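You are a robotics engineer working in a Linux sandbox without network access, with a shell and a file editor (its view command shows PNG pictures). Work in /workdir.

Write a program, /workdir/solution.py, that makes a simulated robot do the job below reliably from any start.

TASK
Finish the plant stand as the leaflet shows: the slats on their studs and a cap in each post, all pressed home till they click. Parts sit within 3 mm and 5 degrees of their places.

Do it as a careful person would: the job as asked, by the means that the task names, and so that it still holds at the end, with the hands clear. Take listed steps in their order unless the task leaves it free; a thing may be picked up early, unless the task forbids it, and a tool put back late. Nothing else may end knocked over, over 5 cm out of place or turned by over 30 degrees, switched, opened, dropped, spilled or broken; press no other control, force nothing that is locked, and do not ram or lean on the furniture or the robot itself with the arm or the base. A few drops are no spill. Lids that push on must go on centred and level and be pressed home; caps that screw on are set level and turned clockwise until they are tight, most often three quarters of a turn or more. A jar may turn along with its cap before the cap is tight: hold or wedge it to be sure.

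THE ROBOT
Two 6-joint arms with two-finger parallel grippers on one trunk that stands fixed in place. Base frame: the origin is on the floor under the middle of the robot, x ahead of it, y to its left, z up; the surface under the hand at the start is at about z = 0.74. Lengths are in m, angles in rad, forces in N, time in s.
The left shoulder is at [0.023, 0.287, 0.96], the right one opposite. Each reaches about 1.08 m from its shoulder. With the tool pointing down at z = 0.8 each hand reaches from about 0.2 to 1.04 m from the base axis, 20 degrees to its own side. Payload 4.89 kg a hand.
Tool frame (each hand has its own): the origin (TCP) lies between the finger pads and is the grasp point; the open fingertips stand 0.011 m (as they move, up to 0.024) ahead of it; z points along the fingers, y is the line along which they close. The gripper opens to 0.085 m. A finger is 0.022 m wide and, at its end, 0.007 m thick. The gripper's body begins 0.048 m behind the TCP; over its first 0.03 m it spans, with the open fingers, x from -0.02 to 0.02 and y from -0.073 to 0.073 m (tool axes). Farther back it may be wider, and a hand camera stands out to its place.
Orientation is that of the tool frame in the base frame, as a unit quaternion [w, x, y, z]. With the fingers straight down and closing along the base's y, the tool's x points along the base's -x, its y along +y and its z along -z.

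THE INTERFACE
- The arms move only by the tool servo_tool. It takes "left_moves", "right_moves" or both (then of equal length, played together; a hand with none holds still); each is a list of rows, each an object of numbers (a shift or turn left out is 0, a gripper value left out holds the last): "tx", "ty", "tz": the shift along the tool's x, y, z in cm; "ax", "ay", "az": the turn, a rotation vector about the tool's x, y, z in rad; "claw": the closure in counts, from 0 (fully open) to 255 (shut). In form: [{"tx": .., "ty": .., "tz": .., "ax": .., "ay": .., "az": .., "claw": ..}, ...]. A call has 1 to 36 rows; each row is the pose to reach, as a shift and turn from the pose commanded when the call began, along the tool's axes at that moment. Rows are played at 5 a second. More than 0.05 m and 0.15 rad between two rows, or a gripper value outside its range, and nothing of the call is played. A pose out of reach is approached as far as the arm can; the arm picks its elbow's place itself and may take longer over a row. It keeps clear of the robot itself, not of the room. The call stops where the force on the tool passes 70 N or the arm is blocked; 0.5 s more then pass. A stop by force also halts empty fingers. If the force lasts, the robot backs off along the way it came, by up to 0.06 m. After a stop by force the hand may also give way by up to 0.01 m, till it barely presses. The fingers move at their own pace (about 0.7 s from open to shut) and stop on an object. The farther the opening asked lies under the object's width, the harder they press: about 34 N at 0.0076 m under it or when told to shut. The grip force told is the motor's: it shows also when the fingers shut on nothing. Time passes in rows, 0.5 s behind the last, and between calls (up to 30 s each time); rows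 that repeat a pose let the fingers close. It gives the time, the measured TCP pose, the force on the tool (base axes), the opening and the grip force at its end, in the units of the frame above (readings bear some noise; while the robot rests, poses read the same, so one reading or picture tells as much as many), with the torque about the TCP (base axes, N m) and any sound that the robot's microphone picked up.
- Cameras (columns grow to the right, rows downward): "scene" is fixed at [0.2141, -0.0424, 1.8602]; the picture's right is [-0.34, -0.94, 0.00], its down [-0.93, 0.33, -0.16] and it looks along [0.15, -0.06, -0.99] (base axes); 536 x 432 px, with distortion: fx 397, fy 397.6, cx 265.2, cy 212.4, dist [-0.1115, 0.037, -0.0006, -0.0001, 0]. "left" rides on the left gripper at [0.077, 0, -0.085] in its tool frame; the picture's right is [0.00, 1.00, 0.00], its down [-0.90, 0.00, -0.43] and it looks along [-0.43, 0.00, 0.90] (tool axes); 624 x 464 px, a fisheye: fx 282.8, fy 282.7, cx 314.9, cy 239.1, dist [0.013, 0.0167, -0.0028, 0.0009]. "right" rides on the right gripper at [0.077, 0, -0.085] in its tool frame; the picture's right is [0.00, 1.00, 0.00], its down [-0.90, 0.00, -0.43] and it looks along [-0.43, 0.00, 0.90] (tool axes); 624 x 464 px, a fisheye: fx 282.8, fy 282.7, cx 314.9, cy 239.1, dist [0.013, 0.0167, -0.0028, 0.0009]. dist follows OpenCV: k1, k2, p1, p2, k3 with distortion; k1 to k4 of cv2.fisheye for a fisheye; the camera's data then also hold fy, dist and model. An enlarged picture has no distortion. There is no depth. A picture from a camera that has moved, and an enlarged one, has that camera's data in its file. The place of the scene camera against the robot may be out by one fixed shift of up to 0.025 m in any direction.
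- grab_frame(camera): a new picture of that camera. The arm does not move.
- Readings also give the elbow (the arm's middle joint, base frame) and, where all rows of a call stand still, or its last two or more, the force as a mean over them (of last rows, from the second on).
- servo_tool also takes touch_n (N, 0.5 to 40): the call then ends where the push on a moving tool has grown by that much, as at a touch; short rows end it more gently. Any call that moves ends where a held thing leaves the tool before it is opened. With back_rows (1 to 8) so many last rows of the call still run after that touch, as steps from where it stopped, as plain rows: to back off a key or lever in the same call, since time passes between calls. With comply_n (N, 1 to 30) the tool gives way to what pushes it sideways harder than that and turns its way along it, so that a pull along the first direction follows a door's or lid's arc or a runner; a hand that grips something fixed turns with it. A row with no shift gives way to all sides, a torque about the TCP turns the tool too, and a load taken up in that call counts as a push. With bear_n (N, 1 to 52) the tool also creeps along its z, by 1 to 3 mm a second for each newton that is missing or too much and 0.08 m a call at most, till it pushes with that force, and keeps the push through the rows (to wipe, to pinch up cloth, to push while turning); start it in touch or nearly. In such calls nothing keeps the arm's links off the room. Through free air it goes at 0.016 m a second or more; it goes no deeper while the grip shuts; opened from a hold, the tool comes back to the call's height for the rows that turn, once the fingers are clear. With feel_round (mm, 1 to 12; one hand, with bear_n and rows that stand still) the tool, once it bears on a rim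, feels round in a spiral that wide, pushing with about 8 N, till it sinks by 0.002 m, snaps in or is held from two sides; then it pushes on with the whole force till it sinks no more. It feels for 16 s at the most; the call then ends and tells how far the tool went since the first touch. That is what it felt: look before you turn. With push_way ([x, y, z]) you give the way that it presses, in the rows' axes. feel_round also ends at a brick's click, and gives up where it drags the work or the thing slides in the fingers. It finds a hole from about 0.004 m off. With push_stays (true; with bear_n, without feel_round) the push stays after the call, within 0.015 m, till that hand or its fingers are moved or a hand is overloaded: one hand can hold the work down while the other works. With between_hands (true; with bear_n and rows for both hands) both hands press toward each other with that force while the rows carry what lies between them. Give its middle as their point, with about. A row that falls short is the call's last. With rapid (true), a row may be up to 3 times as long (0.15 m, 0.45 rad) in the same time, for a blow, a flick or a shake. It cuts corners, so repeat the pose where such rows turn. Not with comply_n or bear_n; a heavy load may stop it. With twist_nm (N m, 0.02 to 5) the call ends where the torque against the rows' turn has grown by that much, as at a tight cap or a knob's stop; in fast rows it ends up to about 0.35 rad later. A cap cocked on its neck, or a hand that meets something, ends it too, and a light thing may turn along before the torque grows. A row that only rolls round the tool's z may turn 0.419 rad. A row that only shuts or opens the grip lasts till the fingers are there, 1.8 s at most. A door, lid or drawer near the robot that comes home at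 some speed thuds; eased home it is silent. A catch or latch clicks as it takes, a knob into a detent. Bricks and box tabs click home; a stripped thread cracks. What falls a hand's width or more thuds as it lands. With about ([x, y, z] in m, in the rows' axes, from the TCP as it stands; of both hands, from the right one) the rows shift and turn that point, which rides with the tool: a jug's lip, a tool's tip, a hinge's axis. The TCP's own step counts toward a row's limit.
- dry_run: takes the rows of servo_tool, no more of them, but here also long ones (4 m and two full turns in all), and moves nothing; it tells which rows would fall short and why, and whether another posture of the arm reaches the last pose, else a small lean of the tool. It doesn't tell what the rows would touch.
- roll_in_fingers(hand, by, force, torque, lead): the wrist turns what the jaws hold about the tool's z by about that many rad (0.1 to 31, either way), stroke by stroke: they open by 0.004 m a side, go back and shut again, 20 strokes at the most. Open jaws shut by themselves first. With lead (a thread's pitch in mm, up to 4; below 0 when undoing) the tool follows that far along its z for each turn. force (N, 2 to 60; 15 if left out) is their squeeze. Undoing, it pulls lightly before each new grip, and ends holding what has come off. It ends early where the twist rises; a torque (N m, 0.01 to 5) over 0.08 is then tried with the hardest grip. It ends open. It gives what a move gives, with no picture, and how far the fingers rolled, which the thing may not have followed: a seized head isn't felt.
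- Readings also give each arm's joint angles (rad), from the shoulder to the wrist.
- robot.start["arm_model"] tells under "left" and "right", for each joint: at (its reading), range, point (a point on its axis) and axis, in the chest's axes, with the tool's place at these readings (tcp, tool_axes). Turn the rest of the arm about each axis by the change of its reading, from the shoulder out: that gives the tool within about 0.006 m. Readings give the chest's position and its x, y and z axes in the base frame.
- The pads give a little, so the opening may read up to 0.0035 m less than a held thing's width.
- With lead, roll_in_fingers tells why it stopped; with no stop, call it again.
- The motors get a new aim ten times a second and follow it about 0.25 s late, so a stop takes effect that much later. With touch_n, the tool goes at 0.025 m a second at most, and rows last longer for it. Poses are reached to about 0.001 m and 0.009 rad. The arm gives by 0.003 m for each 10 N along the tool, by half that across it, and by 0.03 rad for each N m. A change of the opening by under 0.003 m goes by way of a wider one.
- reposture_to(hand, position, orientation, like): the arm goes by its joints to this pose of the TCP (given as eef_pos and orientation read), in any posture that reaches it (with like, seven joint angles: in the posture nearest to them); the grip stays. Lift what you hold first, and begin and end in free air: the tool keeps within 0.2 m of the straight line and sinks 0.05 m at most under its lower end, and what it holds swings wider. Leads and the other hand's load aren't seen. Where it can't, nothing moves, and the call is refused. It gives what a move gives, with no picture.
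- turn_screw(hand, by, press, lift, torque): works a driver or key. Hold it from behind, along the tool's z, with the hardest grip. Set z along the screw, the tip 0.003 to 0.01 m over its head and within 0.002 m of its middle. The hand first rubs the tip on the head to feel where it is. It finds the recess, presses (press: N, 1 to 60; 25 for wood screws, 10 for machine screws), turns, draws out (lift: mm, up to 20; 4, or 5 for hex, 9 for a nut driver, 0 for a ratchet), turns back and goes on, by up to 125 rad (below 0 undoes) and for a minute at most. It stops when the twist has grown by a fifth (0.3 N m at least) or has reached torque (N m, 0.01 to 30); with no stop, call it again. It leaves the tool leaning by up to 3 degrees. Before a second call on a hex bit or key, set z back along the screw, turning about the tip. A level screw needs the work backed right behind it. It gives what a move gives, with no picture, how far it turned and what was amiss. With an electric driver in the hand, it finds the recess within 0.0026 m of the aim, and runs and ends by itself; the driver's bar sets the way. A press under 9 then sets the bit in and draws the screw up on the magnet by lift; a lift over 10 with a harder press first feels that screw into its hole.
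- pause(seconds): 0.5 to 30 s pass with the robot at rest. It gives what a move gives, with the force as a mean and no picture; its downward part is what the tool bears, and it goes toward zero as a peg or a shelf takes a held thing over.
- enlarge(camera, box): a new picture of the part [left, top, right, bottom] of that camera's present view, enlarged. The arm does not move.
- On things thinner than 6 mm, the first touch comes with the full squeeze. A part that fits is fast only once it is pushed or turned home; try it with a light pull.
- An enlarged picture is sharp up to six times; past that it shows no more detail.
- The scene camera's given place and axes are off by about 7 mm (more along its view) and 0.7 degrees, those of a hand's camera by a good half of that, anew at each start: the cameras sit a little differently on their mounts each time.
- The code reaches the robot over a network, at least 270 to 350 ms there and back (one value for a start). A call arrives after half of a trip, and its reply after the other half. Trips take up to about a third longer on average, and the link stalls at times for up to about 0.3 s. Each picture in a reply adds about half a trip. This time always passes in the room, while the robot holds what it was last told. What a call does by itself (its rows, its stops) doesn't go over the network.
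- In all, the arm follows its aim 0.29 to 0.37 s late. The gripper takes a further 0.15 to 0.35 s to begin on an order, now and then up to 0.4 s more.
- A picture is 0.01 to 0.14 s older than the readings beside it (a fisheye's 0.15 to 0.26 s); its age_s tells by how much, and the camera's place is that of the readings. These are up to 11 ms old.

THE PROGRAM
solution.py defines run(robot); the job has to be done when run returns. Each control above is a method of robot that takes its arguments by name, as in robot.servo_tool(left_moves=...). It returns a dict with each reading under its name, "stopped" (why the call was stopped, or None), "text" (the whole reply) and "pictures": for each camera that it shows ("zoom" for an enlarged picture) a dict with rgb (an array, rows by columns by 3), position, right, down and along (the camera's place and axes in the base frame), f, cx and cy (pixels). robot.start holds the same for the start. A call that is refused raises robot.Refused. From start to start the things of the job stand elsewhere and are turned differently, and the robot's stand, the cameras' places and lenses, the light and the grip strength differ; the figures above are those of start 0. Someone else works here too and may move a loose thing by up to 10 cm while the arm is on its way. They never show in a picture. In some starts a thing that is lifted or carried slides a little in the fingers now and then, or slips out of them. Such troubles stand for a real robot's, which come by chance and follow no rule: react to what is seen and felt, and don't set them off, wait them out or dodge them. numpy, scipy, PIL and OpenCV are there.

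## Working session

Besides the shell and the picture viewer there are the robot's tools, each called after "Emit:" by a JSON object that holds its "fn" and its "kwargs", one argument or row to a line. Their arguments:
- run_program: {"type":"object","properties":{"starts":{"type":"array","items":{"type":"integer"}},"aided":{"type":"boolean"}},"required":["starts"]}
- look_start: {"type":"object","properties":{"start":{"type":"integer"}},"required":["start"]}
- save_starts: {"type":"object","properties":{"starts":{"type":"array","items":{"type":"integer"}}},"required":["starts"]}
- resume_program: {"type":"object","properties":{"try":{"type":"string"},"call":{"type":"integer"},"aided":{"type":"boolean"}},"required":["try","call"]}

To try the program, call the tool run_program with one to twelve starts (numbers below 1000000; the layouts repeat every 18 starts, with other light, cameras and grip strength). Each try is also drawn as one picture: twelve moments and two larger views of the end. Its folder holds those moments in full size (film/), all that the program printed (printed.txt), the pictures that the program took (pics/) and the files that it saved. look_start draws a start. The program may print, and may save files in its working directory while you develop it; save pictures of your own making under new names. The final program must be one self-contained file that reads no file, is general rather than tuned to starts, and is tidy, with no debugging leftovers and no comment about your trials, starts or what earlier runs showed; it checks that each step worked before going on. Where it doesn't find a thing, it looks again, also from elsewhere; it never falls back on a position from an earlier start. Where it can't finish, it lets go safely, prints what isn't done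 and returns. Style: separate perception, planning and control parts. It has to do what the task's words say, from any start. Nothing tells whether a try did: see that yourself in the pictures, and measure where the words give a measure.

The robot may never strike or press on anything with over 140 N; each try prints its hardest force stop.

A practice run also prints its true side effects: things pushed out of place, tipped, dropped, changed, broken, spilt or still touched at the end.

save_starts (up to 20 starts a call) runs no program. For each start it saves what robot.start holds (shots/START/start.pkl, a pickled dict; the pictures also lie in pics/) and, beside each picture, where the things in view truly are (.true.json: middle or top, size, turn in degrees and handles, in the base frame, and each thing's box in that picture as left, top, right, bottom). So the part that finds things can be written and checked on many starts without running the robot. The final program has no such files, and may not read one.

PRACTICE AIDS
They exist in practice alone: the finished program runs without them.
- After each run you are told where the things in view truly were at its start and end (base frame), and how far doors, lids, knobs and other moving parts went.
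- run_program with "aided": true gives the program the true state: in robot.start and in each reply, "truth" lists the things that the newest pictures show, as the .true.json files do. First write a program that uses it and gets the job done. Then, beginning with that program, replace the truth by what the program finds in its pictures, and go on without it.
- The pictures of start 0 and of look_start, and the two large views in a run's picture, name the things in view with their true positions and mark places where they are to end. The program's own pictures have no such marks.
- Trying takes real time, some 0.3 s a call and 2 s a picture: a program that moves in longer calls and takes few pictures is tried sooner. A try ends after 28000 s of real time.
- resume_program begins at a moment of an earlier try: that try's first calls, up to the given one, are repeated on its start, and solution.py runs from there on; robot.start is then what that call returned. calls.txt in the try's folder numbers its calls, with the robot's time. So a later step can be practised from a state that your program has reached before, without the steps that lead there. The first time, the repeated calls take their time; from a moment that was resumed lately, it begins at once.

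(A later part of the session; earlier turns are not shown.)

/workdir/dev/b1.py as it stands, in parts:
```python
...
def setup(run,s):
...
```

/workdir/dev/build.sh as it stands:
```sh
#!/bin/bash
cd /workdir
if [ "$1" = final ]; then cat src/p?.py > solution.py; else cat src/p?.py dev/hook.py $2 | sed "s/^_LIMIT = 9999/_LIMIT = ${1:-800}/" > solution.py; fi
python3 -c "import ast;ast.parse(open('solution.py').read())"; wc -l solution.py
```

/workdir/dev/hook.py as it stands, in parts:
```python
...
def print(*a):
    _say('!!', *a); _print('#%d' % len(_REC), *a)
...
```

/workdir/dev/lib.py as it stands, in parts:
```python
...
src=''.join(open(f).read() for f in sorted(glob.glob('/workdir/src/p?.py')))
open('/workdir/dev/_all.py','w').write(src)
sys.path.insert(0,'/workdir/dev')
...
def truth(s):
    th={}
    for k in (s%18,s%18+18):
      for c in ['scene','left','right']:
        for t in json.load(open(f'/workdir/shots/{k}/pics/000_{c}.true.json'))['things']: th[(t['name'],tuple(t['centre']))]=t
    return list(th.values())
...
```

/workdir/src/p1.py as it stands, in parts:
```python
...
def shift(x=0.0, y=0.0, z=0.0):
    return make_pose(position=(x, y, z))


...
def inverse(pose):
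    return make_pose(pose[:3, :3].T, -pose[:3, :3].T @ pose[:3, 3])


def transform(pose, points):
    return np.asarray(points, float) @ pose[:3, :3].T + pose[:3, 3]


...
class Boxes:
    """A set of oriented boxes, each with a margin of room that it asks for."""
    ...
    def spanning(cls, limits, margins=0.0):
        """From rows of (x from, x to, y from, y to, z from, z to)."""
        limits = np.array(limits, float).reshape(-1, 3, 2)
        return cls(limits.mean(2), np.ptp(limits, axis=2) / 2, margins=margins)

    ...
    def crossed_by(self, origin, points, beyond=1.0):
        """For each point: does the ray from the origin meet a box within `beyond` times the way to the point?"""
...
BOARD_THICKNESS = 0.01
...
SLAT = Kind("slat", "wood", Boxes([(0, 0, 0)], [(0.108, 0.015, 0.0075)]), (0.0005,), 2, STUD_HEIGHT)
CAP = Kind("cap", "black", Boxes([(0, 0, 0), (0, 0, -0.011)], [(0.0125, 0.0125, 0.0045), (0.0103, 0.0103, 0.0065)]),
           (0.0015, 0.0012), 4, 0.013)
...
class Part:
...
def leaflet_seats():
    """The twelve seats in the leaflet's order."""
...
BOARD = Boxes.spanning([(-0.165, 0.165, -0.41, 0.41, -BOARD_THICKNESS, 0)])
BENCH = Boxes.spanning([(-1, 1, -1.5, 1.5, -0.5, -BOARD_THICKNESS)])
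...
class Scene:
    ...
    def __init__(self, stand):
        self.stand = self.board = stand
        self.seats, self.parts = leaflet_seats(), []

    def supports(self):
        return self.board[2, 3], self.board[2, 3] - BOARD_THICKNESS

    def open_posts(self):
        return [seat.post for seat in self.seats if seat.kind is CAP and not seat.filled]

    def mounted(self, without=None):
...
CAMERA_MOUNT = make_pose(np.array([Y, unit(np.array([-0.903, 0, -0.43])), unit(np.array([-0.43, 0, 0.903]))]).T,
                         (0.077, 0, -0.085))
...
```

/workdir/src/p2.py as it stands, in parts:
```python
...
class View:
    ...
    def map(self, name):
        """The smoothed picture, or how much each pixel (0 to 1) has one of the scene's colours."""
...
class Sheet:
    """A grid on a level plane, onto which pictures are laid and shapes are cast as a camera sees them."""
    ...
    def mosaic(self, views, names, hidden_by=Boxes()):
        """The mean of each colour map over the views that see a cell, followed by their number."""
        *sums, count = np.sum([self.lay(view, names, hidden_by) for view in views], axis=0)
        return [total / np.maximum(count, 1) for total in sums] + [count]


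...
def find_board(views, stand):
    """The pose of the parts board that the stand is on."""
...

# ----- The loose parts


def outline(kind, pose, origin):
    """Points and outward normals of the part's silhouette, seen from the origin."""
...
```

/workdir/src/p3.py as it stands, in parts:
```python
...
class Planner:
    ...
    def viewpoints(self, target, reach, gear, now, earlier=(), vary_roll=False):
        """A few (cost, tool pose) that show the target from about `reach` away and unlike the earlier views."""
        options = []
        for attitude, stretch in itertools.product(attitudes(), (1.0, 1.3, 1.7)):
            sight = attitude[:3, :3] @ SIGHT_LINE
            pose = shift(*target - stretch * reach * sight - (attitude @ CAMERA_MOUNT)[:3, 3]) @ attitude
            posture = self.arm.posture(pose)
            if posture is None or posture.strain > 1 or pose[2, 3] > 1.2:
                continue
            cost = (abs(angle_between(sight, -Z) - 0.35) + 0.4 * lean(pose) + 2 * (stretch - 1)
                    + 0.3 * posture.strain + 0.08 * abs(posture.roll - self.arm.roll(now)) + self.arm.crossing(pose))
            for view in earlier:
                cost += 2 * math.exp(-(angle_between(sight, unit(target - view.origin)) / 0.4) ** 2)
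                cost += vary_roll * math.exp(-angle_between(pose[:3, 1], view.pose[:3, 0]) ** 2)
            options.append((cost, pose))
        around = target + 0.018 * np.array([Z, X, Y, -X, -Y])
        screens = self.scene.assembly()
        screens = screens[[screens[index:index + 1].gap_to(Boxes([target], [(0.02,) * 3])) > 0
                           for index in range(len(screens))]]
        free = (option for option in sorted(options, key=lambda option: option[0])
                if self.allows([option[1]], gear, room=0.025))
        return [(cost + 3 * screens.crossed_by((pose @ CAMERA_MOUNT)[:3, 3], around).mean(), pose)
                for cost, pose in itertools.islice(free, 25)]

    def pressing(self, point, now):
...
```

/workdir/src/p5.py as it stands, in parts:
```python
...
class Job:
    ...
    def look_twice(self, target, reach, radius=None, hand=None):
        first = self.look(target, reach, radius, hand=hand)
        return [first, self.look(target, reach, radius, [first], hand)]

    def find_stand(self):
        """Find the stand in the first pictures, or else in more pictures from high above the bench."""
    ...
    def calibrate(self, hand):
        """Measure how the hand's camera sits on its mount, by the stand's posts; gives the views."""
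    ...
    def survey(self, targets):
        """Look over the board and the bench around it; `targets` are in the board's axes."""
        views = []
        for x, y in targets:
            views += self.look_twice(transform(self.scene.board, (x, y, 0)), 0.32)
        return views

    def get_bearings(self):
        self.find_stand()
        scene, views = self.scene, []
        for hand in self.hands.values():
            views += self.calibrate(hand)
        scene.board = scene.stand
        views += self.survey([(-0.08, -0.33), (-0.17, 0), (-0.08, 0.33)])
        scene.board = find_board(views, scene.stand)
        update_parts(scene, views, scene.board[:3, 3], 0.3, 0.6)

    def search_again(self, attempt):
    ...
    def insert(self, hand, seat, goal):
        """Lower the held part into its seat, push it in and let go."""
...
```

```bash
cd /workdir; python3 - <<'E'
s=open('src/p1.py').read()
s=s.replace("""        self.stand = self.board = stand
        self.seats, self.parts = leaflet_seats(), []
""","""        self.stand = self.board = stand
        self.bench_top = BENCH
        self.seats, self.parts = leaflet_seats(), []

    def over_bench(self, points, inside=0.0):
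        \"\"\"For each point: is the bench under it, with so much to spare?\"\"\"
        local = transform(inverse(self.board), points) - self.bench_top.centres[0]
        return (np.abs(local) < self.bench_top.halves[0] - inside)[..., :2].all(-1)
""")
open('src/p1.py','w').write(s)
s=open('src/p2.py').read()
s=s.replace('''

# ----- The loose parts
''','''

def find_bench_top(views, board):
    """The bench's top around the board, in the board's axes. It is taken to go on where no end is seen."""
    sheet = Sheet(board @ shift(z=-BOARD_THICKNESS), 0.3, 0.6, 0.002)
    black, _ = sheet.mosaic(views, ["black"])
    limits = []
    for axis, half in enumerate(BOARD.halves[0, :2]):
        band = round(BOARD.halves[0, 1 - axis] / sheet.cell)
        floor = np.median(np.moveaxis(black, axis, 0)[sheet.half[1 - axis] - band:sheet.half[1 - axis] + band], axis=0)
        places = (np.arange(len(floor)) - sheet.half[axis]) * sheet.cell
        limits += [way * (way * places[(way * places > half) & (floor > 0.4)]).min(initial=1.0) for way in (-1, 1)]
    return Boxes.spanning([(*limits, -0.5, -BOARD_THICKNESS)])


# ----- The loose parts
''')
open('src/p2.py','w').write(s)
s=open('src/p3.py').read()
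s=s.replace("""        return [(cost + 3 * screens.crossed_by((pose @ CAMERA_MOUNT)[:3, 3], around).mean(), pose)
                for cost, pose in itertools.islice(free, 25)]
""","""
        def spoilt(eye):
            behind = eye + (around - eye) * (eye[2] - min(self.scene.supports())) / (eye[2] - around[:, 2:])
            return 3 * screens.crossed_by(eye, around).mean() + 1.5 * (1 - self.scene.over_bench(behind).mean())

        return [(cost + spoilt((pose @ CAMERA_MOUNT)[:3, 3]), pose) for cost, pose in itertools.islice(free, 40)]
""")
open('src/p3.py','w').write(s)
s=open('src/p5.py').read()
s=s.replace("""        scene.board = find_board(views, scene.stand)
""","""        scene.board = find_board(views, scene.stand)
        scene.bench_top = find_bench_top(views, scene.board)
""")
open('src/p5.py','w').write(s)
E
cat > dev/b2.py <<'E'
from b1 import *
for run,s in ('009_start5',5),('009_start6',6),('009_start16',16),('009_start1',1):
    stand,V=setup(run,s); b=find_board(V,stand); t=find_bench_top(V,b); print(t.centres-t.halves,t.centres+t.halves)
E
python3 dev/b2.py
python3 - <<'E'
import sys; sys.path.insert(0,'/workdir/dev')
from lib import *
T={s:[(p.kind.name,p.pose.round(5).tolist()) for p in map(true_part,[t for t in truth(s) if 'slat' in t['name'] or 'cap' in t['name']])] for s in range(18)}
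open('/workdir/dev/collect.py','w').write('_T='+repr(T)+'''
def _run(robot):
    job = Job(robot); job.find_stand()
    scene, views = job.scene, []
    for hand in job.hands.values():
        views += job.calibrate(hand)
    scene.board = scene.stand
    views += job.survey([(-0.08, -0.33), (-0.17, 0), (-0.08, 0.33)])
    scene.board = find_board(views, scene.stand)
    scene.bench_top = find_bench_top(views, scene.board)
    c = [t['centre'] for t in robot.start['truth'] if 'slat' in t['name'] or 'cap' in t['name']]
    key = min(_T, key=lambda s: sum(min(np.linalg.norm(np.array(p)[:2, 3] - x[:2]) for _, p in _T[s]) for x in c))
    scene.parts = [Part(SLAT if k == 'slat' else CAP, np.array(p)) for k, p in _T[key]]
    marks = [('survey', len(_REC), None)]
    for i, part in enumerate(scene.parts):
        if part.kind is SLAT and i not in (1, 5): continue
        job.look_twice(part.pose[:3, 3], *((0.24, 0.15) if part.kind is SLAT else (0.19, 0.11)))
        marks.append((part.kind.name, len(_REC), i))
    with open('cal.pkl', 'wb') as f:
        _pickle.dump((key, marks, scene.stand, scene.board, {s: (h.mount_error, h.cast) for s, h in job.hands.items()}), f)
''')
E
dev/build.sh 200 dev/collect.py
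```

```text
left 0.17033880545133662 [-0.0396  0.3793  0.2901] [ 0.7943 -2.1648 -4.9455 -0.0523 -4.3282  6.7514]
right 0.16968095868960184 [-0.5591 -0.267  -0.3697] [ 0.5734 -1.9231  2.2126  2.6893 -0.1648  6.8175]
[[-0.206 -0.47  -0.5  ]] [[ 1.    1.   -0.01]]
left 0.1506964116889456 [ 0.0882 -0.0883  0.2412] [-1.5206 -2.945  -0.9372 -4.7673  5.8765  1.0774]
right 0.21121906370241347 [-0.5627 -0.8004 -0.5063] [ 1.244  -3.0434  6.5748 -4.3768  5.8006  2.7492]
[[-0.208 -0.476 -0.5  ]] [[ 1.    1.   -0.01]]
left 0.2628997383835041 [-0.0428  0.0097  0.0171] [ 1.4199 -1.2731  1.8413 -0.2893  5.4825  3.4362]
right 0.1890131781268206 [ 0.8379  0.7877 -0.7448] [-2.2199 -1.949   0.7545 -3.9639 -0.6218  3.0754]
[[-0.206 -0.472 -0.5  ]] [[ 1.    1.   -0.01]]
left 0.19994620433637367 [-0.052   0.1602  0.459 ] [-2.6984 -1.0262  1.5256 -2.1663  0.4995  1.2305]
right 0.20406248492300938 [ 0.6657 -0.0446  0.1572] [-1.1102  1.5975  1.7318 -3.5262 -0.1473 -2.6719]
[[-0.208 -0.474 -0.5  ]] [[ 1.    1.   -0.01]]
1800 solution.py
```

Emit:
{"fn": "run_program", "kwargs": {
  "starts": [2,4,5,7,9,11,16,17,21,24,26,33],
  "aided": true
}}

```text
start 2: the program ran to its end; ended at 288 s after 101 calls; force stops 0; side effects: none; picture: runs/011_start2/film.png
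truly, at the start (base frame, m): wooden slat middle [0.54, 0.235, 0.757], turned -90.0 degrees; wooden slat middle [0.59, 0.3, 0.757], turned -96.0 degrees; wooden slat middle [0.54, 0.365, 0.757], turned -90.0 degrees; wooden slat middle [0.54, -0.255, 0.757], turned -90.0 degrees; wooden slat middle [0.54, -0.32, 0.757], turned -90.0 degrees; wooden slat middle [0.54, -0.385, 0.757], turned -90.0 degrees; square tube cap middle [0.574, 0.433, 0.751], turned 89.0 degrees; square tube cap middle [0.352, 0.319, 0.761], turned -70.0 degrees; square tube cap middle [0.371, 0.428, 0.752], turned 9.0 degrees; square tube cap middle [0.31, -0.122, 0.752], turned 92.0 degrees; square tube cap middle [0.57, -0.459, 0.751], turned -107.0 degrees; square tube cap middle [0.621, -0.435, 0.751], turned -151.0 degrees; stand frame middle [0.53, -0.01, 0.823], turned -90.0 degrees; stand parts board middle [0.505, -0.01, 0.745], turned -90.0 degrees; stand leaflet middle [0.826, -0.05, 0.873], turned -81.0 degrees; red tape gun middle [0.514, 0.564, 0.769], turned 10.0 degrees
truly, at the end (base frame, m): wooden slat middle [0.54, 0.235, 0.757], turned -90.0 degrees; wooden slat middle [0.59, 0.3, 0.757], turned -96.0 degrees; wooden slat middle [0.54, 0.365, 0.757], turned -90.0 degrees; wooden slat middle [0.54, -0.255, 0.757], turned -90.0 degrees; wooden slat middle [0.54, -0.32, 0.757], turned -90.0 degrees; wooden slat middle [0.54, -0.385, 0.757], turned -90.0 degrees; square tube cap middle [0.574, 0.433, 0.751], turned 89.0 degrees; square tube cap middle [0.352, 0.319, 0.761], turned -70.0 degrees; square tube cap middle [0.371, 0.428, 0.752], turned 9.0 degrees; square tube cap middle [0.31, -0.122, 0.752], turned 92.0 degrees; square tube cap middle [0.57, -0.459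, 0.751], turned -107.0 degrees; square tube cap middle [0.621, -0.435, 0.751], turned -151.0 degrees; stand frame middle [0.53, -0.01, 0.823], turned -90.0 degrees; red tape gun middle [0.514, 0.564, 0.769], turned 10.0 degrees; stand leaflet middle [0.826, -0.05, 0.873], turned -81.0 degrees
truly, parts that move: fittings carton right top flap turns from 90 (shut) to 0 (open) degrees: -0 at the start, -0 to -0 on the way, -0 at the end; fittings carton right wall turns from 90 (shut) to 0 (open) degrees: 2 at the start, 2 to 2 on the way, 2 at the end; fittings carton back top flap turns from 90 (shut) to 0 (open) degrees: 0 at the start, 0 to 0 on the way, 0 at the end; fittings carton right bottom flap turns from 90 (shut) to 0 (open) degrees: -0 at the start, -0 to -0 on the way, -0 at the end; fittings carton back bottom flap turns from 90 (shut) to 0 (open) degrees: 0 at the start, 0 to 0 on the way, 0 at the end
calls 101

start 4: the simulator could not run this start; take another

start 5: the program ran to its end; ended at 305 s after 103 calls; force stops 0; side effects: none; picture: runs/011_start5/film.png
truly, at the start (base frame, m): wooden slat middle [0.49, 0.235, 0.757], turned -90.0 degrees; wooden slat middle [0.49, 0.3, 0.757], turned -90.0 degrees; wooden slat middle [0.49, 0.365, 0.757], turned -90.0 degrees; wooden slat middle [0.49, -0.255, 0.757], turned -90.0 degrees; wooden slat middle [0.481, -0.36, 0.757], turned -75.0 degrees; wooden slat middle [0.471, -0.439, 0.747], turned 89.0 degrees; square tube cap middle [0.299, 0.11, 0.761], turned -76.0 degrees; square tube cap middle [0.326, 0.056, 0.761], turned -178.0 degrees; square tube cap middle [0.353, 0.23, 0.761], turned -118.0 degrees; square tube cap middle [0.266, -0.173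, 0.752], turned 98.0 degrees; square tube cap middle [0.287, -0.47, 0.751], turned 74.0 degrees; square tube cap middle [0.261, -0.263, 0.752], turned -163.0 degrees; stand leaflet middle [0.774, -0.037, 0.873], turned -97.0 degrees; stand frame middle [0.48, -0.01, 0.823], turned -90.0 degrees
truly, at the end (base frame, m): wooden slat middle [0.49, 0.235, 0.757], turned -90.0 degrees; wooden slat middle [0.49, 0.3, 0.757], turned -90.0 degrees; wooden slat middle [0.49, 0.365, 0.757], turned -90.0 degrees; wooden slat middle [0.49, -0.255, 0.757], turned -90.0 degrees; wooden slat middle [0.481, -0.36, 0.757], turned -75.0 degrees; wooden slat middle [0.471, -0.439, 0.747], turned 89.0 degrees; square tube cap middle [0.299, 0.11, 0.761], turned -76.0 degrees; square tube cap middle [0.326, 0.056, 0.761], turned -178.0 degrees; square tube cap middle [0.353, 0.23, 0.761], turned -118.0 degrees; square tube cap middle [0.266, -0.173, 0.752], turned 98.0 degrees; square tube cap middle [0.287, -0.47, 0.751], turned 74.0 degrees; square tube cap middle [0.261, -0.263, 0.752], turned -163.0 degrees; stand frame middle [0.48, -0.01, 0.823], turned -90.0 degrees; stand parts board middle [0.455, -0.01, 0.745], turned -90.0 degrees; red tape gun middle [0.464, 0.564, 0.769], turned 10.0 degrees
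calls 103

start 7: the simulator could not run this start; take another

start 9: the program ran to its end; ended at 275 s after 97 calls; force stops 0; side effects: none; picture: runs/011_start9/film.png
truly, at the start (base frame, m): wooden slat middle [0.54, 0.135, 0.757], turned -90.0 degrees; wooden slat middle [0.54, 0.2, 0.757], turned -90.0 degrees; wooden slat middle [0.578, 0.299, 0.757], turned -74.0 degrees; wooden slat middle [0.54, -0.355, 0.757], turned -90.0 degrees; wooden slat middle [0.523, -0.424, 0.757], turned -94.0 degrees; wooden slat middle [0.54, -0.485, 0.757], turned -90.0 degrees; square tube cap middle [0.32, 0.126, 0.752], turned 88.0 degrees; square tube cap middle [0.35, 0.203, 0.761], turned -171.0 degrees; square tube cap middle [0.426, 0.33, 0.751], turned 106.0 degrees; square tube cap middle [0.502, -0.557, 0.751], turned -24.0 degrees; square tube cap middle [0.373, -0.274, 0.761], turned -174.0 degrees; square tube cap middle [0.42, -0.563, 0.751], turned -169.0 degrees; stand frame middle [0.53, -0.11, 0.823], turned -90.0 degrees; stand parts board middle [0.505, -0.11, 0.745], turned -90.0 degrees; stand leaflet middle [0.812, -0.177, 0.873], turned -95.0 degrees
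truly, at the end (base frame, m): wooden slat middle [0.54, 0.135, 0.757], turned -90.0 degrees; wooden slat middle [0.54, 0.2, 0.757], turned -90.0 degrees; wooden slat middle [0.578, 0.299, 0.757], turned -74.0 degrees; wooden slat middle [0.54, -0.355, 0.757], turned -90.0 degrees; wooden slat middle [0.523, -0.424, 0.757], turned -94.0 degrees; wooden slat middle [0.54, -0.485, 0.757], turned -90.0 degrees; square tube cap middle [0.32, 0.126, 0.752], turned 88.0 degrees; square tube cap middle [0.35, 0.203, 0.761], turned -171.0 degrees; square tube cap middle [0.426, 0.33, 0.751], turned 106.0 degrees; square tube cap middle [0.502, -0.557, 0.751], turned -24.0 degrees; square tube cap middle [0.373, -0.274, 0.761], turned -174.0 degrees; square tube cap middle [0.42, -0.563, 0.751], turned -169.0 degrees; red tape gun middle [0.514, 0.464, 0.769], turned 10.0 degrees; stand frame middle [0.53, -0.11, 0.823], turned -90.0 degrees
truly, parts that move: fittings carton right wall turns from 90 (shut) to 0 (open) degrees: 2 at the start, 2 to 2 on the way, 2 at the end; fittings carton right bottom flap turns from 90 (shut) to 0 (open) degrees: -0 at the start, -0 to -0 on the way, -0 at the end; fittings carton back wall turns from 90 (shut) to 0 (open) degrees: 178 at the start, 178 to 178 on the way, 178 at the end
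calls 97

start 11: the program ran to its end; ended at 281 s after 100 calls; force stops 0; side effects: none; picture: runs/011_start11/film.png
truly, at the start (base frame, m): wooden slat middle [0.902, 0.067, 0.757], turned -135.0 degrees; wooden slat middle [0.948, 0.113, 0.757], turned -135.0 degrees; wooden slat middle [0.994, 0.159, 0.757], turned -135.0 degrees; wooden slat middle [0.555, -0.279, 0.757], turned -135.0 degrees; wooden slat middle [0.509, -0.325, 0.757], turned -135.0 degrees; wooden slat middle [0.478, -0.449, 0.754], turned -135.0 degrees; square tube cap middle [0.939, 0.314, 0.751], turned 106.0 degrees; square tube cap middle [1.032, 0.203, 0.751], turned -162.0 degrees; square tube cap middle [0.701, 0.108, 0.761], turned -88.0 degrees; square tube cap middle [0.275, -0.234, 0.752], turned -37.0 degrees; square tube cap middle [0.523, -0.083, 0.761], turned -173.0 degrees; square tube cap middle [0.384, -0.127, 0.752], turned 54.0 degrees; stand frame middle [0.721, -0.099, 0.823], turned -135.0 degrees; stand parts board middle [0.704, -0.081, 0.745], turned -135.0 degrees; stand leaflet middle [0.944, -0.259, 0.873], turned -133.0 degrees
truly, at the end (base frame, m): wooden slat middle [0.902, 0.067, 0.757], turned -135.0 degrees; wooden slat middle [0.948, 0.113, 0.757], turned -135.0 degrees; wooden slat middle [0.994, 0.159, 0.757], turned -135.0 degrees; wooden slat middle [0.555, -0.279, 0.757], turned -135.0 degrees; wooden slat middle [0.509, -0.325, 0.757], turned -135.0 degrees; wooden slat middle [0.478, -0.449, 0.754], turned -135.0 degrees; square tube cap middle [0.939, 0.314, 0.751], turned 106.0 degrees; square tube cap middle [1.032, 0.203, 0.751], turned -162.0 degrees; square tube cap middle [0.701, 0.108, 0.761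], turned -88.0 degrees; square tube cap middle [0.275, -0.234, 0.752], turned -37.0 degrees; square tube cap middle [0.523, -0.083, 0.761], turned -173.0 degrees; square tube cap middle [0.384, -0.127, 0.752], turned 54.0 degrees; stand frame middle [0.721, -0.099, 0.823], turned -135.0 degrees; stand parts board middle [0.704, -0.081, 0.745], turned -135.0 degrees
truly, parts that move: fittings carton right bottom flap turns from 90 (shut) to 0 (open) degrees: -0 at the start, -0 to -0 on the way, -0 at the end; fittings carton right wall turns from 90 (shut) to 0 (open) degrees: 2 at the start, 2 to 2 on the way, 2 at the end; fittings carton back bottom flap turns from 90 (shut) to 0 (open) degrees: 0 at the start, 0 to 0 on the way, 0 at the end; fittings carton right top flap turns from 90 (shut) to 0 (open) degrees: -0 at the start, -0 to -0 on the way, -0 at the end
calls 100

start 16: the simulator could not run this start; take another

start 17: the program ran to its end; ended at 282 s after 98 calls; force stops 0; side effects: none; picture: runs/011_start17/film.png
truly, at the start (base frame, m): wooden slat middle [0.49, 0.285, 0.757], turned -90.0 degrees; wooden slat middle [0.49, 0.35, 0.757], turned -90.0 degrees; wooden slat middle [0.49, 0.415, 0.757], turned -90.0 degrees; wooden slat middle [0.49, -0.205, 0.757], turned -90.0 degrees; wooden slat middle [0.515, -0.277, 0.757], turned 86.0 degrees; wooden slat middle [0.49, -0.335, 0.757], turned -90.0 degrees; square tube cap middle [0.317, -0.029, 0.761], turned 100.0 degrees; square tube cap middle [0.263, 0.175, 0.752], turned -99.0 degrees; square tube cap middle [0.274, 0.439, 0.752], turned 75.0 degrees; square tube cap middle [0.293, -0.272, 0.761], turned 30.0 degrees; square tube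 cap middle [0.541, -0.407, 0.751], turned -13.0 degrees; square tube cap middle [0.44, -0.401, 0.751], turned -121.0 degrees; stand frame middle [0.48, 0.04, 0.823], turned -90.0 degrees; stand leaflet middle [0.768, 0.061, 0.873], turned -84.0 degrees; stand parts board middle [0.455, 0.04, 0.745], turned -90.0 degrees
truly, at the end (base frame, m): wooden slat middle [0.49, 0.285, 0.757], turned -90.0 degrees; wooden slat middle [0.49, 0.35, 0.757], turned -90.0 degrees; wooden slat middle [0.49, 0.415, 0.757], turned -90.0 degrees; wooden slat middle [0.49, -0.205, 0.757], turned -90.0 degrees; wooden slat middle [0.515, -0.277, 0.757], turned 86.0 degrees; wooden slat middle [0.49, -0.335, 0.757], turned -90.0 degrees; square tube cap middle [0.317, -0.029, 0.761], turned 100.0 degrees; square tube cap middle [0.263, 0.175, 0.752], turned -99.0 degrees; square tube cap middle [0.274, 0.439, 0.752], turned 75.0 degrees; square tube cap middle [0.293, -0.272, 0.761], turned 30.0 degrees; square tube cap middle [0.541, -0.407, 0.751], turned -13.0 degrees; square tube cap middle [0.44, -0.401, 0.751], turned -121.0 degrees; stand frame middle [0.48, 0.04, 0.823], turned -90.0 degrees; stand parts board middle [0.455, 0.04, 0.745], turned -90.0 degrees
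truly, parts that move: fittings carton right bottom flap turns from 90 (shut) to 0 (open) degrees: -0 at the start, -0 to -0 on the way, -0 at the end; fittings carton right wall turns from 90 (shut) to 0 (open) degrees: 2 at the start, 2 to 2 on the way, 2 at the end; fittings carton back bottom flap turns from 90 (shut) to 0 (open) degrees: 0 at the start, 0 to 0 on the way, 0 at the end
calls 98

start 21: the program ran to its end; ended at 274 s after 100 calls; force stops 0; side effects: none; picture: runs/011_start21/film.png
truly, at the start (base frame, m): wooden slat middle [0.64, 0.335, 0.757], turned -90.0 degrees; wooden slat middle [0.64, 0.4, 0.757], turned -90.0 degrees; wooden slat middle [0.69, 0.52, 0.754], turned -76.0 degrees; wooden slat middle [0.64, -0.155, 0.757], turned -90.0 degrees; wooden slat middle [0.64, -0.22, 0.757], turned -90.0 degrees; wooden slat middle [0.64, -0.285, 0.757], turned -90.0 degrees; square tube cap middle [0.411, -0.008, 0.752], turned 72.0 degrees; square tube cap middle [0.546, 0.488, 0.761], turned -76.0 degrees; square tube cap middle [0.467, 0.204, 0.761], turned 132.0 degrees; square tube cap middle [0.706, -0.346, 0.751], turned 175.0 degrees; square tube cap middle [0.504, -0.223, 0.761], turned -90.0 degrees; square tube cap middle [0.418, -0.322, 0.752], turned 6.0 degrees; stand frame middle [0.63, 0.09, 0.823], turned -90.0 degrees; stand parts board middle [0.605, 0.09, 0.745], turned -90.0 degrees; stand leaflet middle [0.933, 0.125, 0.873], turned -77.0 degrees
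truly, at the end (base frame, m): wooden slat middle [0.64, 0.335, 0.757], turned -90.0 degrees; wooden slat middle [0.64, 0.4, 0.757], turned -90.0 degrees; wooden slat middle [0.69, 0.52, 0.754], turned -76.0 degrees; wooden slat middle [0.64, -0.155, 0.757], turned -90.0 degrees; wooden slat middle [0.64, -0.22, 0.757], turned -90.0 degrees; wooden slat middle [0.64, -0.285, 0.757], turned -90.0 degrees; square tube cap middle [0.411, -0.008, 0.752], turned 72.0 degrees; square tube cap middle [0.546, 0.488, 0.761], turned -76.0 degrees; square tube cap middle [0.467, 0.204, 0.761], turned 132.0 degrees; square tube cap middle [0.706, -0.346, 0.751], turned 175.0 degrees; square tube cap middle [0.504, -0.223, 0.761], turned -90.0 degrees; square tube cap middle [0.418, -0.322, 0.752], turned 6.0 degrees; stand frame middle [0.63, 0.09, 0.823], turned -90.0 degrees; stand parts board middle [0.605, 0.09, 0.745], turned -90.0 degrees
truly, parts that move: fittings carton right bottom flap turns from 90 (shut) to 0 (open) degrees: -0 at the start, -0 to -0 on the way, -0 at the end; fittings carton right wall turns from 90 (shut) to 0 (open) degrees: 2 at the start, 2 to 2 on the way, 2 at the end; fittings carton back bottom flap turns from 90 (shut) to 0 (open) degrees: 0 at the start, 0 to 0 on the way, 0 at the end; fittings carton right top flap turns from 90 (shut) to 0 (open) degrees: -0 at the start, -0 to -0 on the way, -0 at the end; fittings carton back wall turns from 90 (shut) to 0 (open) degrees: 178 at the start, 178 to 178 on the way, 178 at the end
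calls 100

start 24: the program ran to its end; ended at 268 s after 98 calls; force stops 0; side effects: none; picture: runs/011_start24/film.png
truly, at the start (base frame, m): wooden slat middle [0.902, 0.067, 0.757], turned -135.0 degrees; wooden slat middle [0.948, 0.113, 0.757], turned -135.0 degrees; wooden slat middle [0.971, 0.285, 0.747], turned 45.0 degrees; wooden slat middle [0.555, -0.279, 0.757], turned -135.0 degrees; wooden slat middle [0.509, -0.325, 0.757], turned -135.0 degrees; wooden slat middle [0.37, -0.349, 0.754], turned 54.0 degrees; square tube cap middle [0.813, 0.31, 0.752], turned -84.0 degrees; square tube cap middle [0.984, 0.2, 0.761], turned 31.0 degrees; square tube cap middle [0.679, 0.082, 0.761], turned -109.0 degrees; square tube cap middle [0.438, -0.127, 0.761], turned 31.0 degrees; square tube cap middle [0.431, -0.195, 0.761], turned -162.0 degrees; square tube cap middle [0.595, -0.032, 0.761], turned -50.0 degrees; stand frame middle [0.721, -0.099, 0.823], turned -135.0 degrees; stand leaflet middle [0.856, -0.383, 0.873], turned -141.0 degrees; stand parts board middle [0.704, -0.081, 0.745], turned -135.0 degrees
truly, at the end (base frame, m): wooden slat middle [0.902, 0.067, 0.757], turned -135.0 degrees; wooden slat middle [0.948, 0.113, 0.757], turned -135.0 degrees; wooden slat middle [0.971, 0.285, 0.747], turned 45.0 degrees; wooden slat middle [0.555, -0.279, 0.757], turned -135.0 degrees; wooden slat middle [0.509, -0.325, 0.757], turned -135.0 degrees; wooden slat middle [0.37, -0.349, 0.754], turned 54.0 degrees; square tube cap middle [0.813, 0.31, 0.752], turned -84.0 degrees; square tube cap middle [0.984, 0.2, 0.761], turned 31.0 degrees; square tube cap middle [0.679, 0.082, 0.761], turned -109.0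 degrees; square tube cap middle [0.438, -0.127, 0.761], turned 31.0 degrees; square tube cap middle [0.431, -0.195, 0.761], turned -162.0 degrees; square tube cap middle [0.595, -0.032, 0.761], turned -50.0 degrees; stand frame middle [0.721, -0.099, 0.823], turned -135.0 degrees; stand parts board middle [0.704, -0.081, 0.745], turned -135.0 degrees
truly, parts that move: fittings carton right bottom flap turns from 90 (shut) to 0 (open) degrees: -0 at the start, -0 to -0 on the way, -0 at the end; fittings carton right wall turns from 90 (shut) to 0 (open) degrees: 2 at the start, 2 to 2 on the way, 2 at the end; fittings carton back bottom flap turns from 90 (shut) to 0 (open) degrees: 0 at the start, 0 to 0 on the way, 0 at the end
calls 98

start 26: the program ran to its end; ended at 276 s after 100 calls; force stops 0; side effects: none; picture: runs/011_start26/film.png
truly, at the start (base frame, m): wooden slat middle [0.54, 0.235, 0.757], turned -90.0 degrees; wooden slat middle [0.54, 0.3, 0.757], turned -90.0 degrees; wooden slat middle [0.582, 0.422, 0.747], turned -94.0 degrees; wooden slat middle [0.581, -0.254, 0.757], turned 83.0 degrees; wooden slat middle [0.54, -0.32, 0.757], turned -90.0 degrees; wooden slat middle [0.572, -0.388, 0.757], turned -98.0 degrees; square tube cap middle [0.319, 0.194, 0.752], turned 8.0 degrees; square tube cap middle [0.423, 0.442, 0.751], turned -83.0 degrees; square tube cap middle [0.348, 0.371, 0.761], turned -177.0 degrees; square tube cap middle [0.342, -0.024, 0.761], turned 83.0 degrees; square tube cap middle [0.354, -0.322, 0.761], turned 23.0 degrees; square tube cap middle [0.459, -0.464, 0.751], turned -176.0 degrees; stand frame middle [0.53, -0.01, 0.823], turned -90.0 degrees; stand parts board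 middle [0.505, -0.01, 0.745], turned -90.0 degrees; stand leaflet middle [0.827, -0.008, 0.873], turned -88.0 degrees
truly, at the end (base frame, m): wooden slat middle [0.54, 0.235, 0.757], turned -90.0 degrees; wooden slat middle [0.54, 0.3, 0.757], turned -90.0 degrees; wooden slat middle [0.582, 0.422, 0.747], turned -94.0 degrees; wooden slat middle [0.581, -0.254, 0.757], turned 83.0 degrees; wooden slat middle [0.54, -0.32, 0.757], turned -90.0 degrees; wooden slat middle [0.572, -0.388, 0.757], turned -98.0 degrees; square tube cap middle [0.319, 0.194, 0.752], turned 8.0 degrees; square tube cap middle [0.423, 0.442, 0.751], turned -83.0 degrees; square tube cap middle [0.348, 0.371, 0.761], turned -177.0 degrees; square tube cap middle [0.342, -0.024, 0.761], turned 83.0 degrees; square tube cap middle [0.354, -0.322, 0.761], turned 23.0 degrees; square tube cap middle [0.459, -0.464, 0.751], turned -176.0 degrees; red tape gun middle [0.514, 0.564, 0.769], turned 10.0 degrees
truly, parts that move: fittings carton right bottom flap turns from 90 (shut) to 0 (open) degrees: -0 at the start, -0 to -0 on the way, -0 at the end; fittings carton right wall turns from 90 (shut) to 0 (open) degrees: 2 at the start, 2 to 2 on the way, 2 at the end; fittings carton right top flap turns from 90 (shut) to 0 (open) degrees: -0 at the start, -0 to -0 on the way, -0 at the end; fittings carton back bottom flap turns from 90 (shut) to 0 (open) degrees: 0 at the start, 0 to 0 on the way, 0 at the end
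calls 100

start 33: the program ran to its end; ended at 267 s after 99 calls; force stops 0; side effects: none; picture: runs/011_start33/film.png
truly, at the start (base frame, m): wooden slat middle [0.817, 0.474, 0.747], turned -88.0 degrees; wooden slat middle [0.89, 0.35, 0.757], turned -90.0 degrees; wooden slat middle [0.89, 0.415, 0.757], turned -90.0 degrees; wooden slat middle [0.878, -0.198, 0.757], turned 101.0 degrees; wooden slat middle [0.89, -0.27, 0.757], turned -90.0 degrees; wooden slat middle [0.89, -0.335, 0.757], turned -90.0 degrees; square tube cap middle [0.696, 0.361, 0.761], turned 25.0 degrees; square tube cap middle [0.71, 0.111, 0.761], turned -4.0 degrees; square tube cap middle [0.969, 0.275, 0.761], turned -110.0 degrees; square tube cap middle [0.69, -0.387, 0.751], turned 129.0 degrees; square tube cap middle [0.708, -0.247, 0.761], turned -56.0 degrees; square tube cap middle [0.715, -0.136, 0.761], turned 120.0 degrees
truly, at the end (base frame, m): wooden slat middle [0.817, 0.474, 0.747], turned -88.0 degrees; wooden slat middle [0.89, 0.35, 0.757], turned -90.0 degrees; wooden slat middle [0.89, 0.415, 0.757], turned -90.0 degrees; wooden slat middle [0.878, -0.198, 0.757], turned 101.0 degrees; wooden slat middle [0.89, -0.27, 0.757], turned -90.0 degrees; wooden slat middle [0.89, -0.335, 0.757], turned -90.0 degrees; square tube cap middle [0.696, 0.361, 0.761], turned 25.0 degrees; square tube cap middle [0.71, 0.111, 0.761], turned -4.0 degrees; square tube cap middle [0.969, 0.275, 0.761], turned -110.0 degrees; square tube cap middle [0.69, -0.387, 0.751], turned 129.0 degrees; square tube cap middle [0.746, -0.301, 0.761], turned -51.0 degrees; square tube cap middle [0.715, -0.136, 0.761], turned 120.0 degrees; stand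 frame middle [0.88, 0.04, 0.823], turned -90.0 degrees; stand parts board middle [0.855, 0.04, 0.745], turned -90.0 degrees; stand leaflet middle [1.182, -0.072, 0.873], turned -78.0 degrees
calls 99
```

```bash
cd /workdir; for r in runs/011_*; do echo $r; cat $r/printed.txt | tail -3; grep calibrate $r/log.txt | cut -c1-120; done
```

```text
runs/011_start11
calls 100
#18 calibrate n20 mount[-0.6  4.5 -0.7  0.7 -2.4  1.6] typ0.17 z750.3 err[ 0.5 -0.2  0.8] yaw-45/-135 tilt0/0 
#18 calibrate n20 mount[-0.7  4.6 -0.7  1.  -1.9  2. ] typ0.18 z750.4 err[ 0.5 -0.2  0.9] yaw-45/-135 tilt0/0 
#41 calibrate n20 mount[-4.5 -1.1  5.4 -0.3  0.9  2.2] typ0.19 z749.6 err[ 1.2 -1.   0.1] yaw-45/-135 tilt0/0 
#41 calibrate n18 mount[-4.6 -1.1  5.4  0.   1.2  2. ] typ0.18 z749.5 err[ 1.2 -1.   0. ] yaw-45/-135 tilt0/0 
runs/011_start16
runs/011_start17
calls 98
#18 calibrate n19 mount[-0.  -2.1  6.2  5.8 -1.5  7.8] typ0.24 z750.2 err[ 0.4 -0.   0.7] yaw-0/-90 tilt0/0 
#18 calibrate n20 mount[-0.2 -2.1  6.3  6.2 -0.6  7.6] typ0.23 z750.1 err[0.5 0.  0.6] yaw0/-90 tilt0/0 
#41 calibrate n17 mount[-4.   2.7  3.8  2.3 -4.8 -4.1] typ0.17 z749.8 err[0.2 1.  0.3] yaw0/-90 tilt0/0 
#41 calibrate n19 mount[-4.   2.7  3.8  2.2 -5.  -4.3] typ0.19 z749.8 err[0.3 1.  0.3] yaw0/-90 tilt0/0 
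runs/011_start2
calls 101
#22 calibrate n21 mount[-0.5 -0.7 -6.2 -2.5 -4.4 -4.4] typ0.18 z750.3 err[-0.2  0.5  0.8] yaw0/-90 tilt0/0 
#22 calibrate n24 mount[-0.4 -0.8 -6.2 -2.6 -4.4 -4.4] typ0.19 z750.3 err[-0.2  0.5  0.8] yaw0/-90 tilt0/0 
#44 calibrate n22 mount[ 1.2 -2.1 -2.3 -2.6 -1.1  0.9] typ0.10 z749.4 err[ 0.1 -0.5 -0.1] yaw-0/-90 tilt0/0 
#44 calibrate n21 mount[ 1.2 -2.1 -2.3 -2.4 -1.2  0.8] typ0.10 z749.4 err[ 0.1 -0.5 -0.1] yaw-0/-90 tilt0/0 
runs/011_start21
calls 100
#19 calibrate n20 mount[ 2.1  3.6  6.   3.4 -6.2 -4.2] typ0.17 z750.4 err[0.3 0.2 0.9] yaw-0/-90 tilt0/0 
#19 calibrate n21 mount[ 2.   3.6  6.   3.4 -6.1 -4.7] typ0.17 z750.4 err[0.3 0.2 0.9] yaw0/-90 tilt0/0 
#40 calibrate n25 mount[-0.3  0.8 -1.9 -1.7  1.9  8. ] typ0.23 z749.5 err[-0.9  0.5 -0. ] yaw0/-90 tilt0/0 
#40 calibrate n25 mount[-0.2  0.8 -1.9 -1.8  1.8  7.7] typ0.22 z749.5 err[-0.9  0.6  0. ] yaw0/-90 tilt0/0 
runs/011_start24
calls 98
#18 calibrate n23 mount[ 1.3 -1.9  8.8  2.2  1.4 -6. ] typ0.15 z750.3 err[ 0.1 -0.5  0.8] yaw-45/-135 tilt0/0 
#18 calibrate n21 mount[ 1.3 -1.8  8.8  2.7  1.6 -5.9] typ0.13 z750.3 err[ 0.1 -0.5  0.8] yaw-45/-135 tilt0/0 
#41 calibrate n23 mount[ 0.8 -7.7 -1.4 -6.7  1.5  3.1] typ0.10 z749.3 err[-0.5  0.5 -0.2] yaw-45/-135 tilt0/0 
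#41 calibrate n25 mount[ 0.7 -7.7 -1.4 -6.6  1.9  2.9] typ0.10 z749.2 err[-0.5  0.5 -0.3] yaw-45/-135 tilt0/0 
runs/011_start26
calls 100
#19 calibrate n29 mount[ 4.3 -3.3  0.8  0.6  9.3  1.9] typ0.18 z750.4 err[0.2 0.1 0.9] yaw0/-90 tilt0/0 
#19 calibrate n30 mount[ 4.3 -3.3  0.9  0.5  9.3  2.5] typ0.17 z750.4 err[0.2 0.  0.9] yaw0/-90 tilt0/0 
#41 calibrate n18 mount[-8.4  2.7  0.3  2.7  8.4 -2.8] typ0.21 z749.8 err[-0.2  1.1  0.3] yaw0/-90 tilt0/0 
#41 calibrate n20 mount[-8.2  2.4  0.4  2.1  7.7 -1.3] typ0.23 z749.7 err[-0.1  1.1  0.2] yaw0/-90 tilt0/0 
runs/011_start33
calls 99
#19 calibrate n17 mount[ 4.7 -4.4 -5.8  1.   2.6 -4.7] typ0.13 z750.3 err[0.4 0.2 0.8] yaw0/-90 tilt0/0 
#19 calibrate n19 mount[ 4.5 -4.6 -5.7  0.5  3.4 -5.4] typ0.15 z750.1 err[0.6 0.2 0.6] yaw0/-90 tilt0/0 
#41 calibrate n17 mount[-3.6  2.  -1.2 -6.9 -9.3 10.3] typ0.21 z749.9 err[-0.7 -0.8  0.4] yaw-0/-90 tilt0/0 
#41 calibrate n18 mount[-3.7  1.8 -1.2 -7.6 -9.1 10.8] typ0.21 z749.7 err[-0.6 -0.8  0.2] yaw-0/-90 tilt0/0 
runs/011_start4
runs/011_start5
calls 103
#20 calibrate n23 mount[ 0.5 -2.3 -4.7  0.3 -3.6  6.5] typ0.16 z750.0 err[-0.1  0.2  0.5] yaw-0/-90 tilt0/0 
#20 calibrate n23 mount[ 0.5 -2.3 -4.7  0.3 -3.6  6.7] typ0.17 z750.0 err[-0.1  0.2  0.5] yaw-0/-90 tilt0/0 
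#41 calibrate n24 mount[ 0.4 -1.8  2.3  3.3  0.2  6.5] typ0.18 z749.6 err[-0.5 -0.3  0.1] yaw0/-90 tilt0/0 
#41 calibrate n23 mount[ 0.4 -1.9  2.3  3.   0.2  6.5] typ0.17 z749.5 err[-0.5 -0.3  0. ] yaw0/-90 tilt0/0 
runs/011_start7
runs/011_start9
calls 97
#20 calibrate n16 mount[ 0.7 -1.3 -1.8 -3.6 -3.9  4.4] typ0.20 z749.8 err[ 0.1 -0.1  0.3] yaw0/-90 tilt0/0 
#20 calibrate n16 mount[ 0.8 -1.3 -1.7 -3.4 -4.   4.5] typ0.20 z749.7 err[ 0.1 -0.2  0.2] yaw0/-90 tilt0/0 
#39 calibrate n22 mount[-5.7  2.1  0.4  3.  -2.9 -3.9] typ0.16 z749.7 err[0.1 0.5 0.2] yaw0/-90 tilt0/0 
#39 calibrate n22 mount[-5.7  1.9  0.5  2.3 -3.  -3.8] typ0.16 z749.7 err[0.1 0.5 0.2] yaw-0/-90 tilt0/0 grep: runs/011_start16/log.txt: No such file or directory
grep: runs/011_start4/log.txt: No such file or directory
grep: runs/011_start7/log.txt: No such file or directory
```

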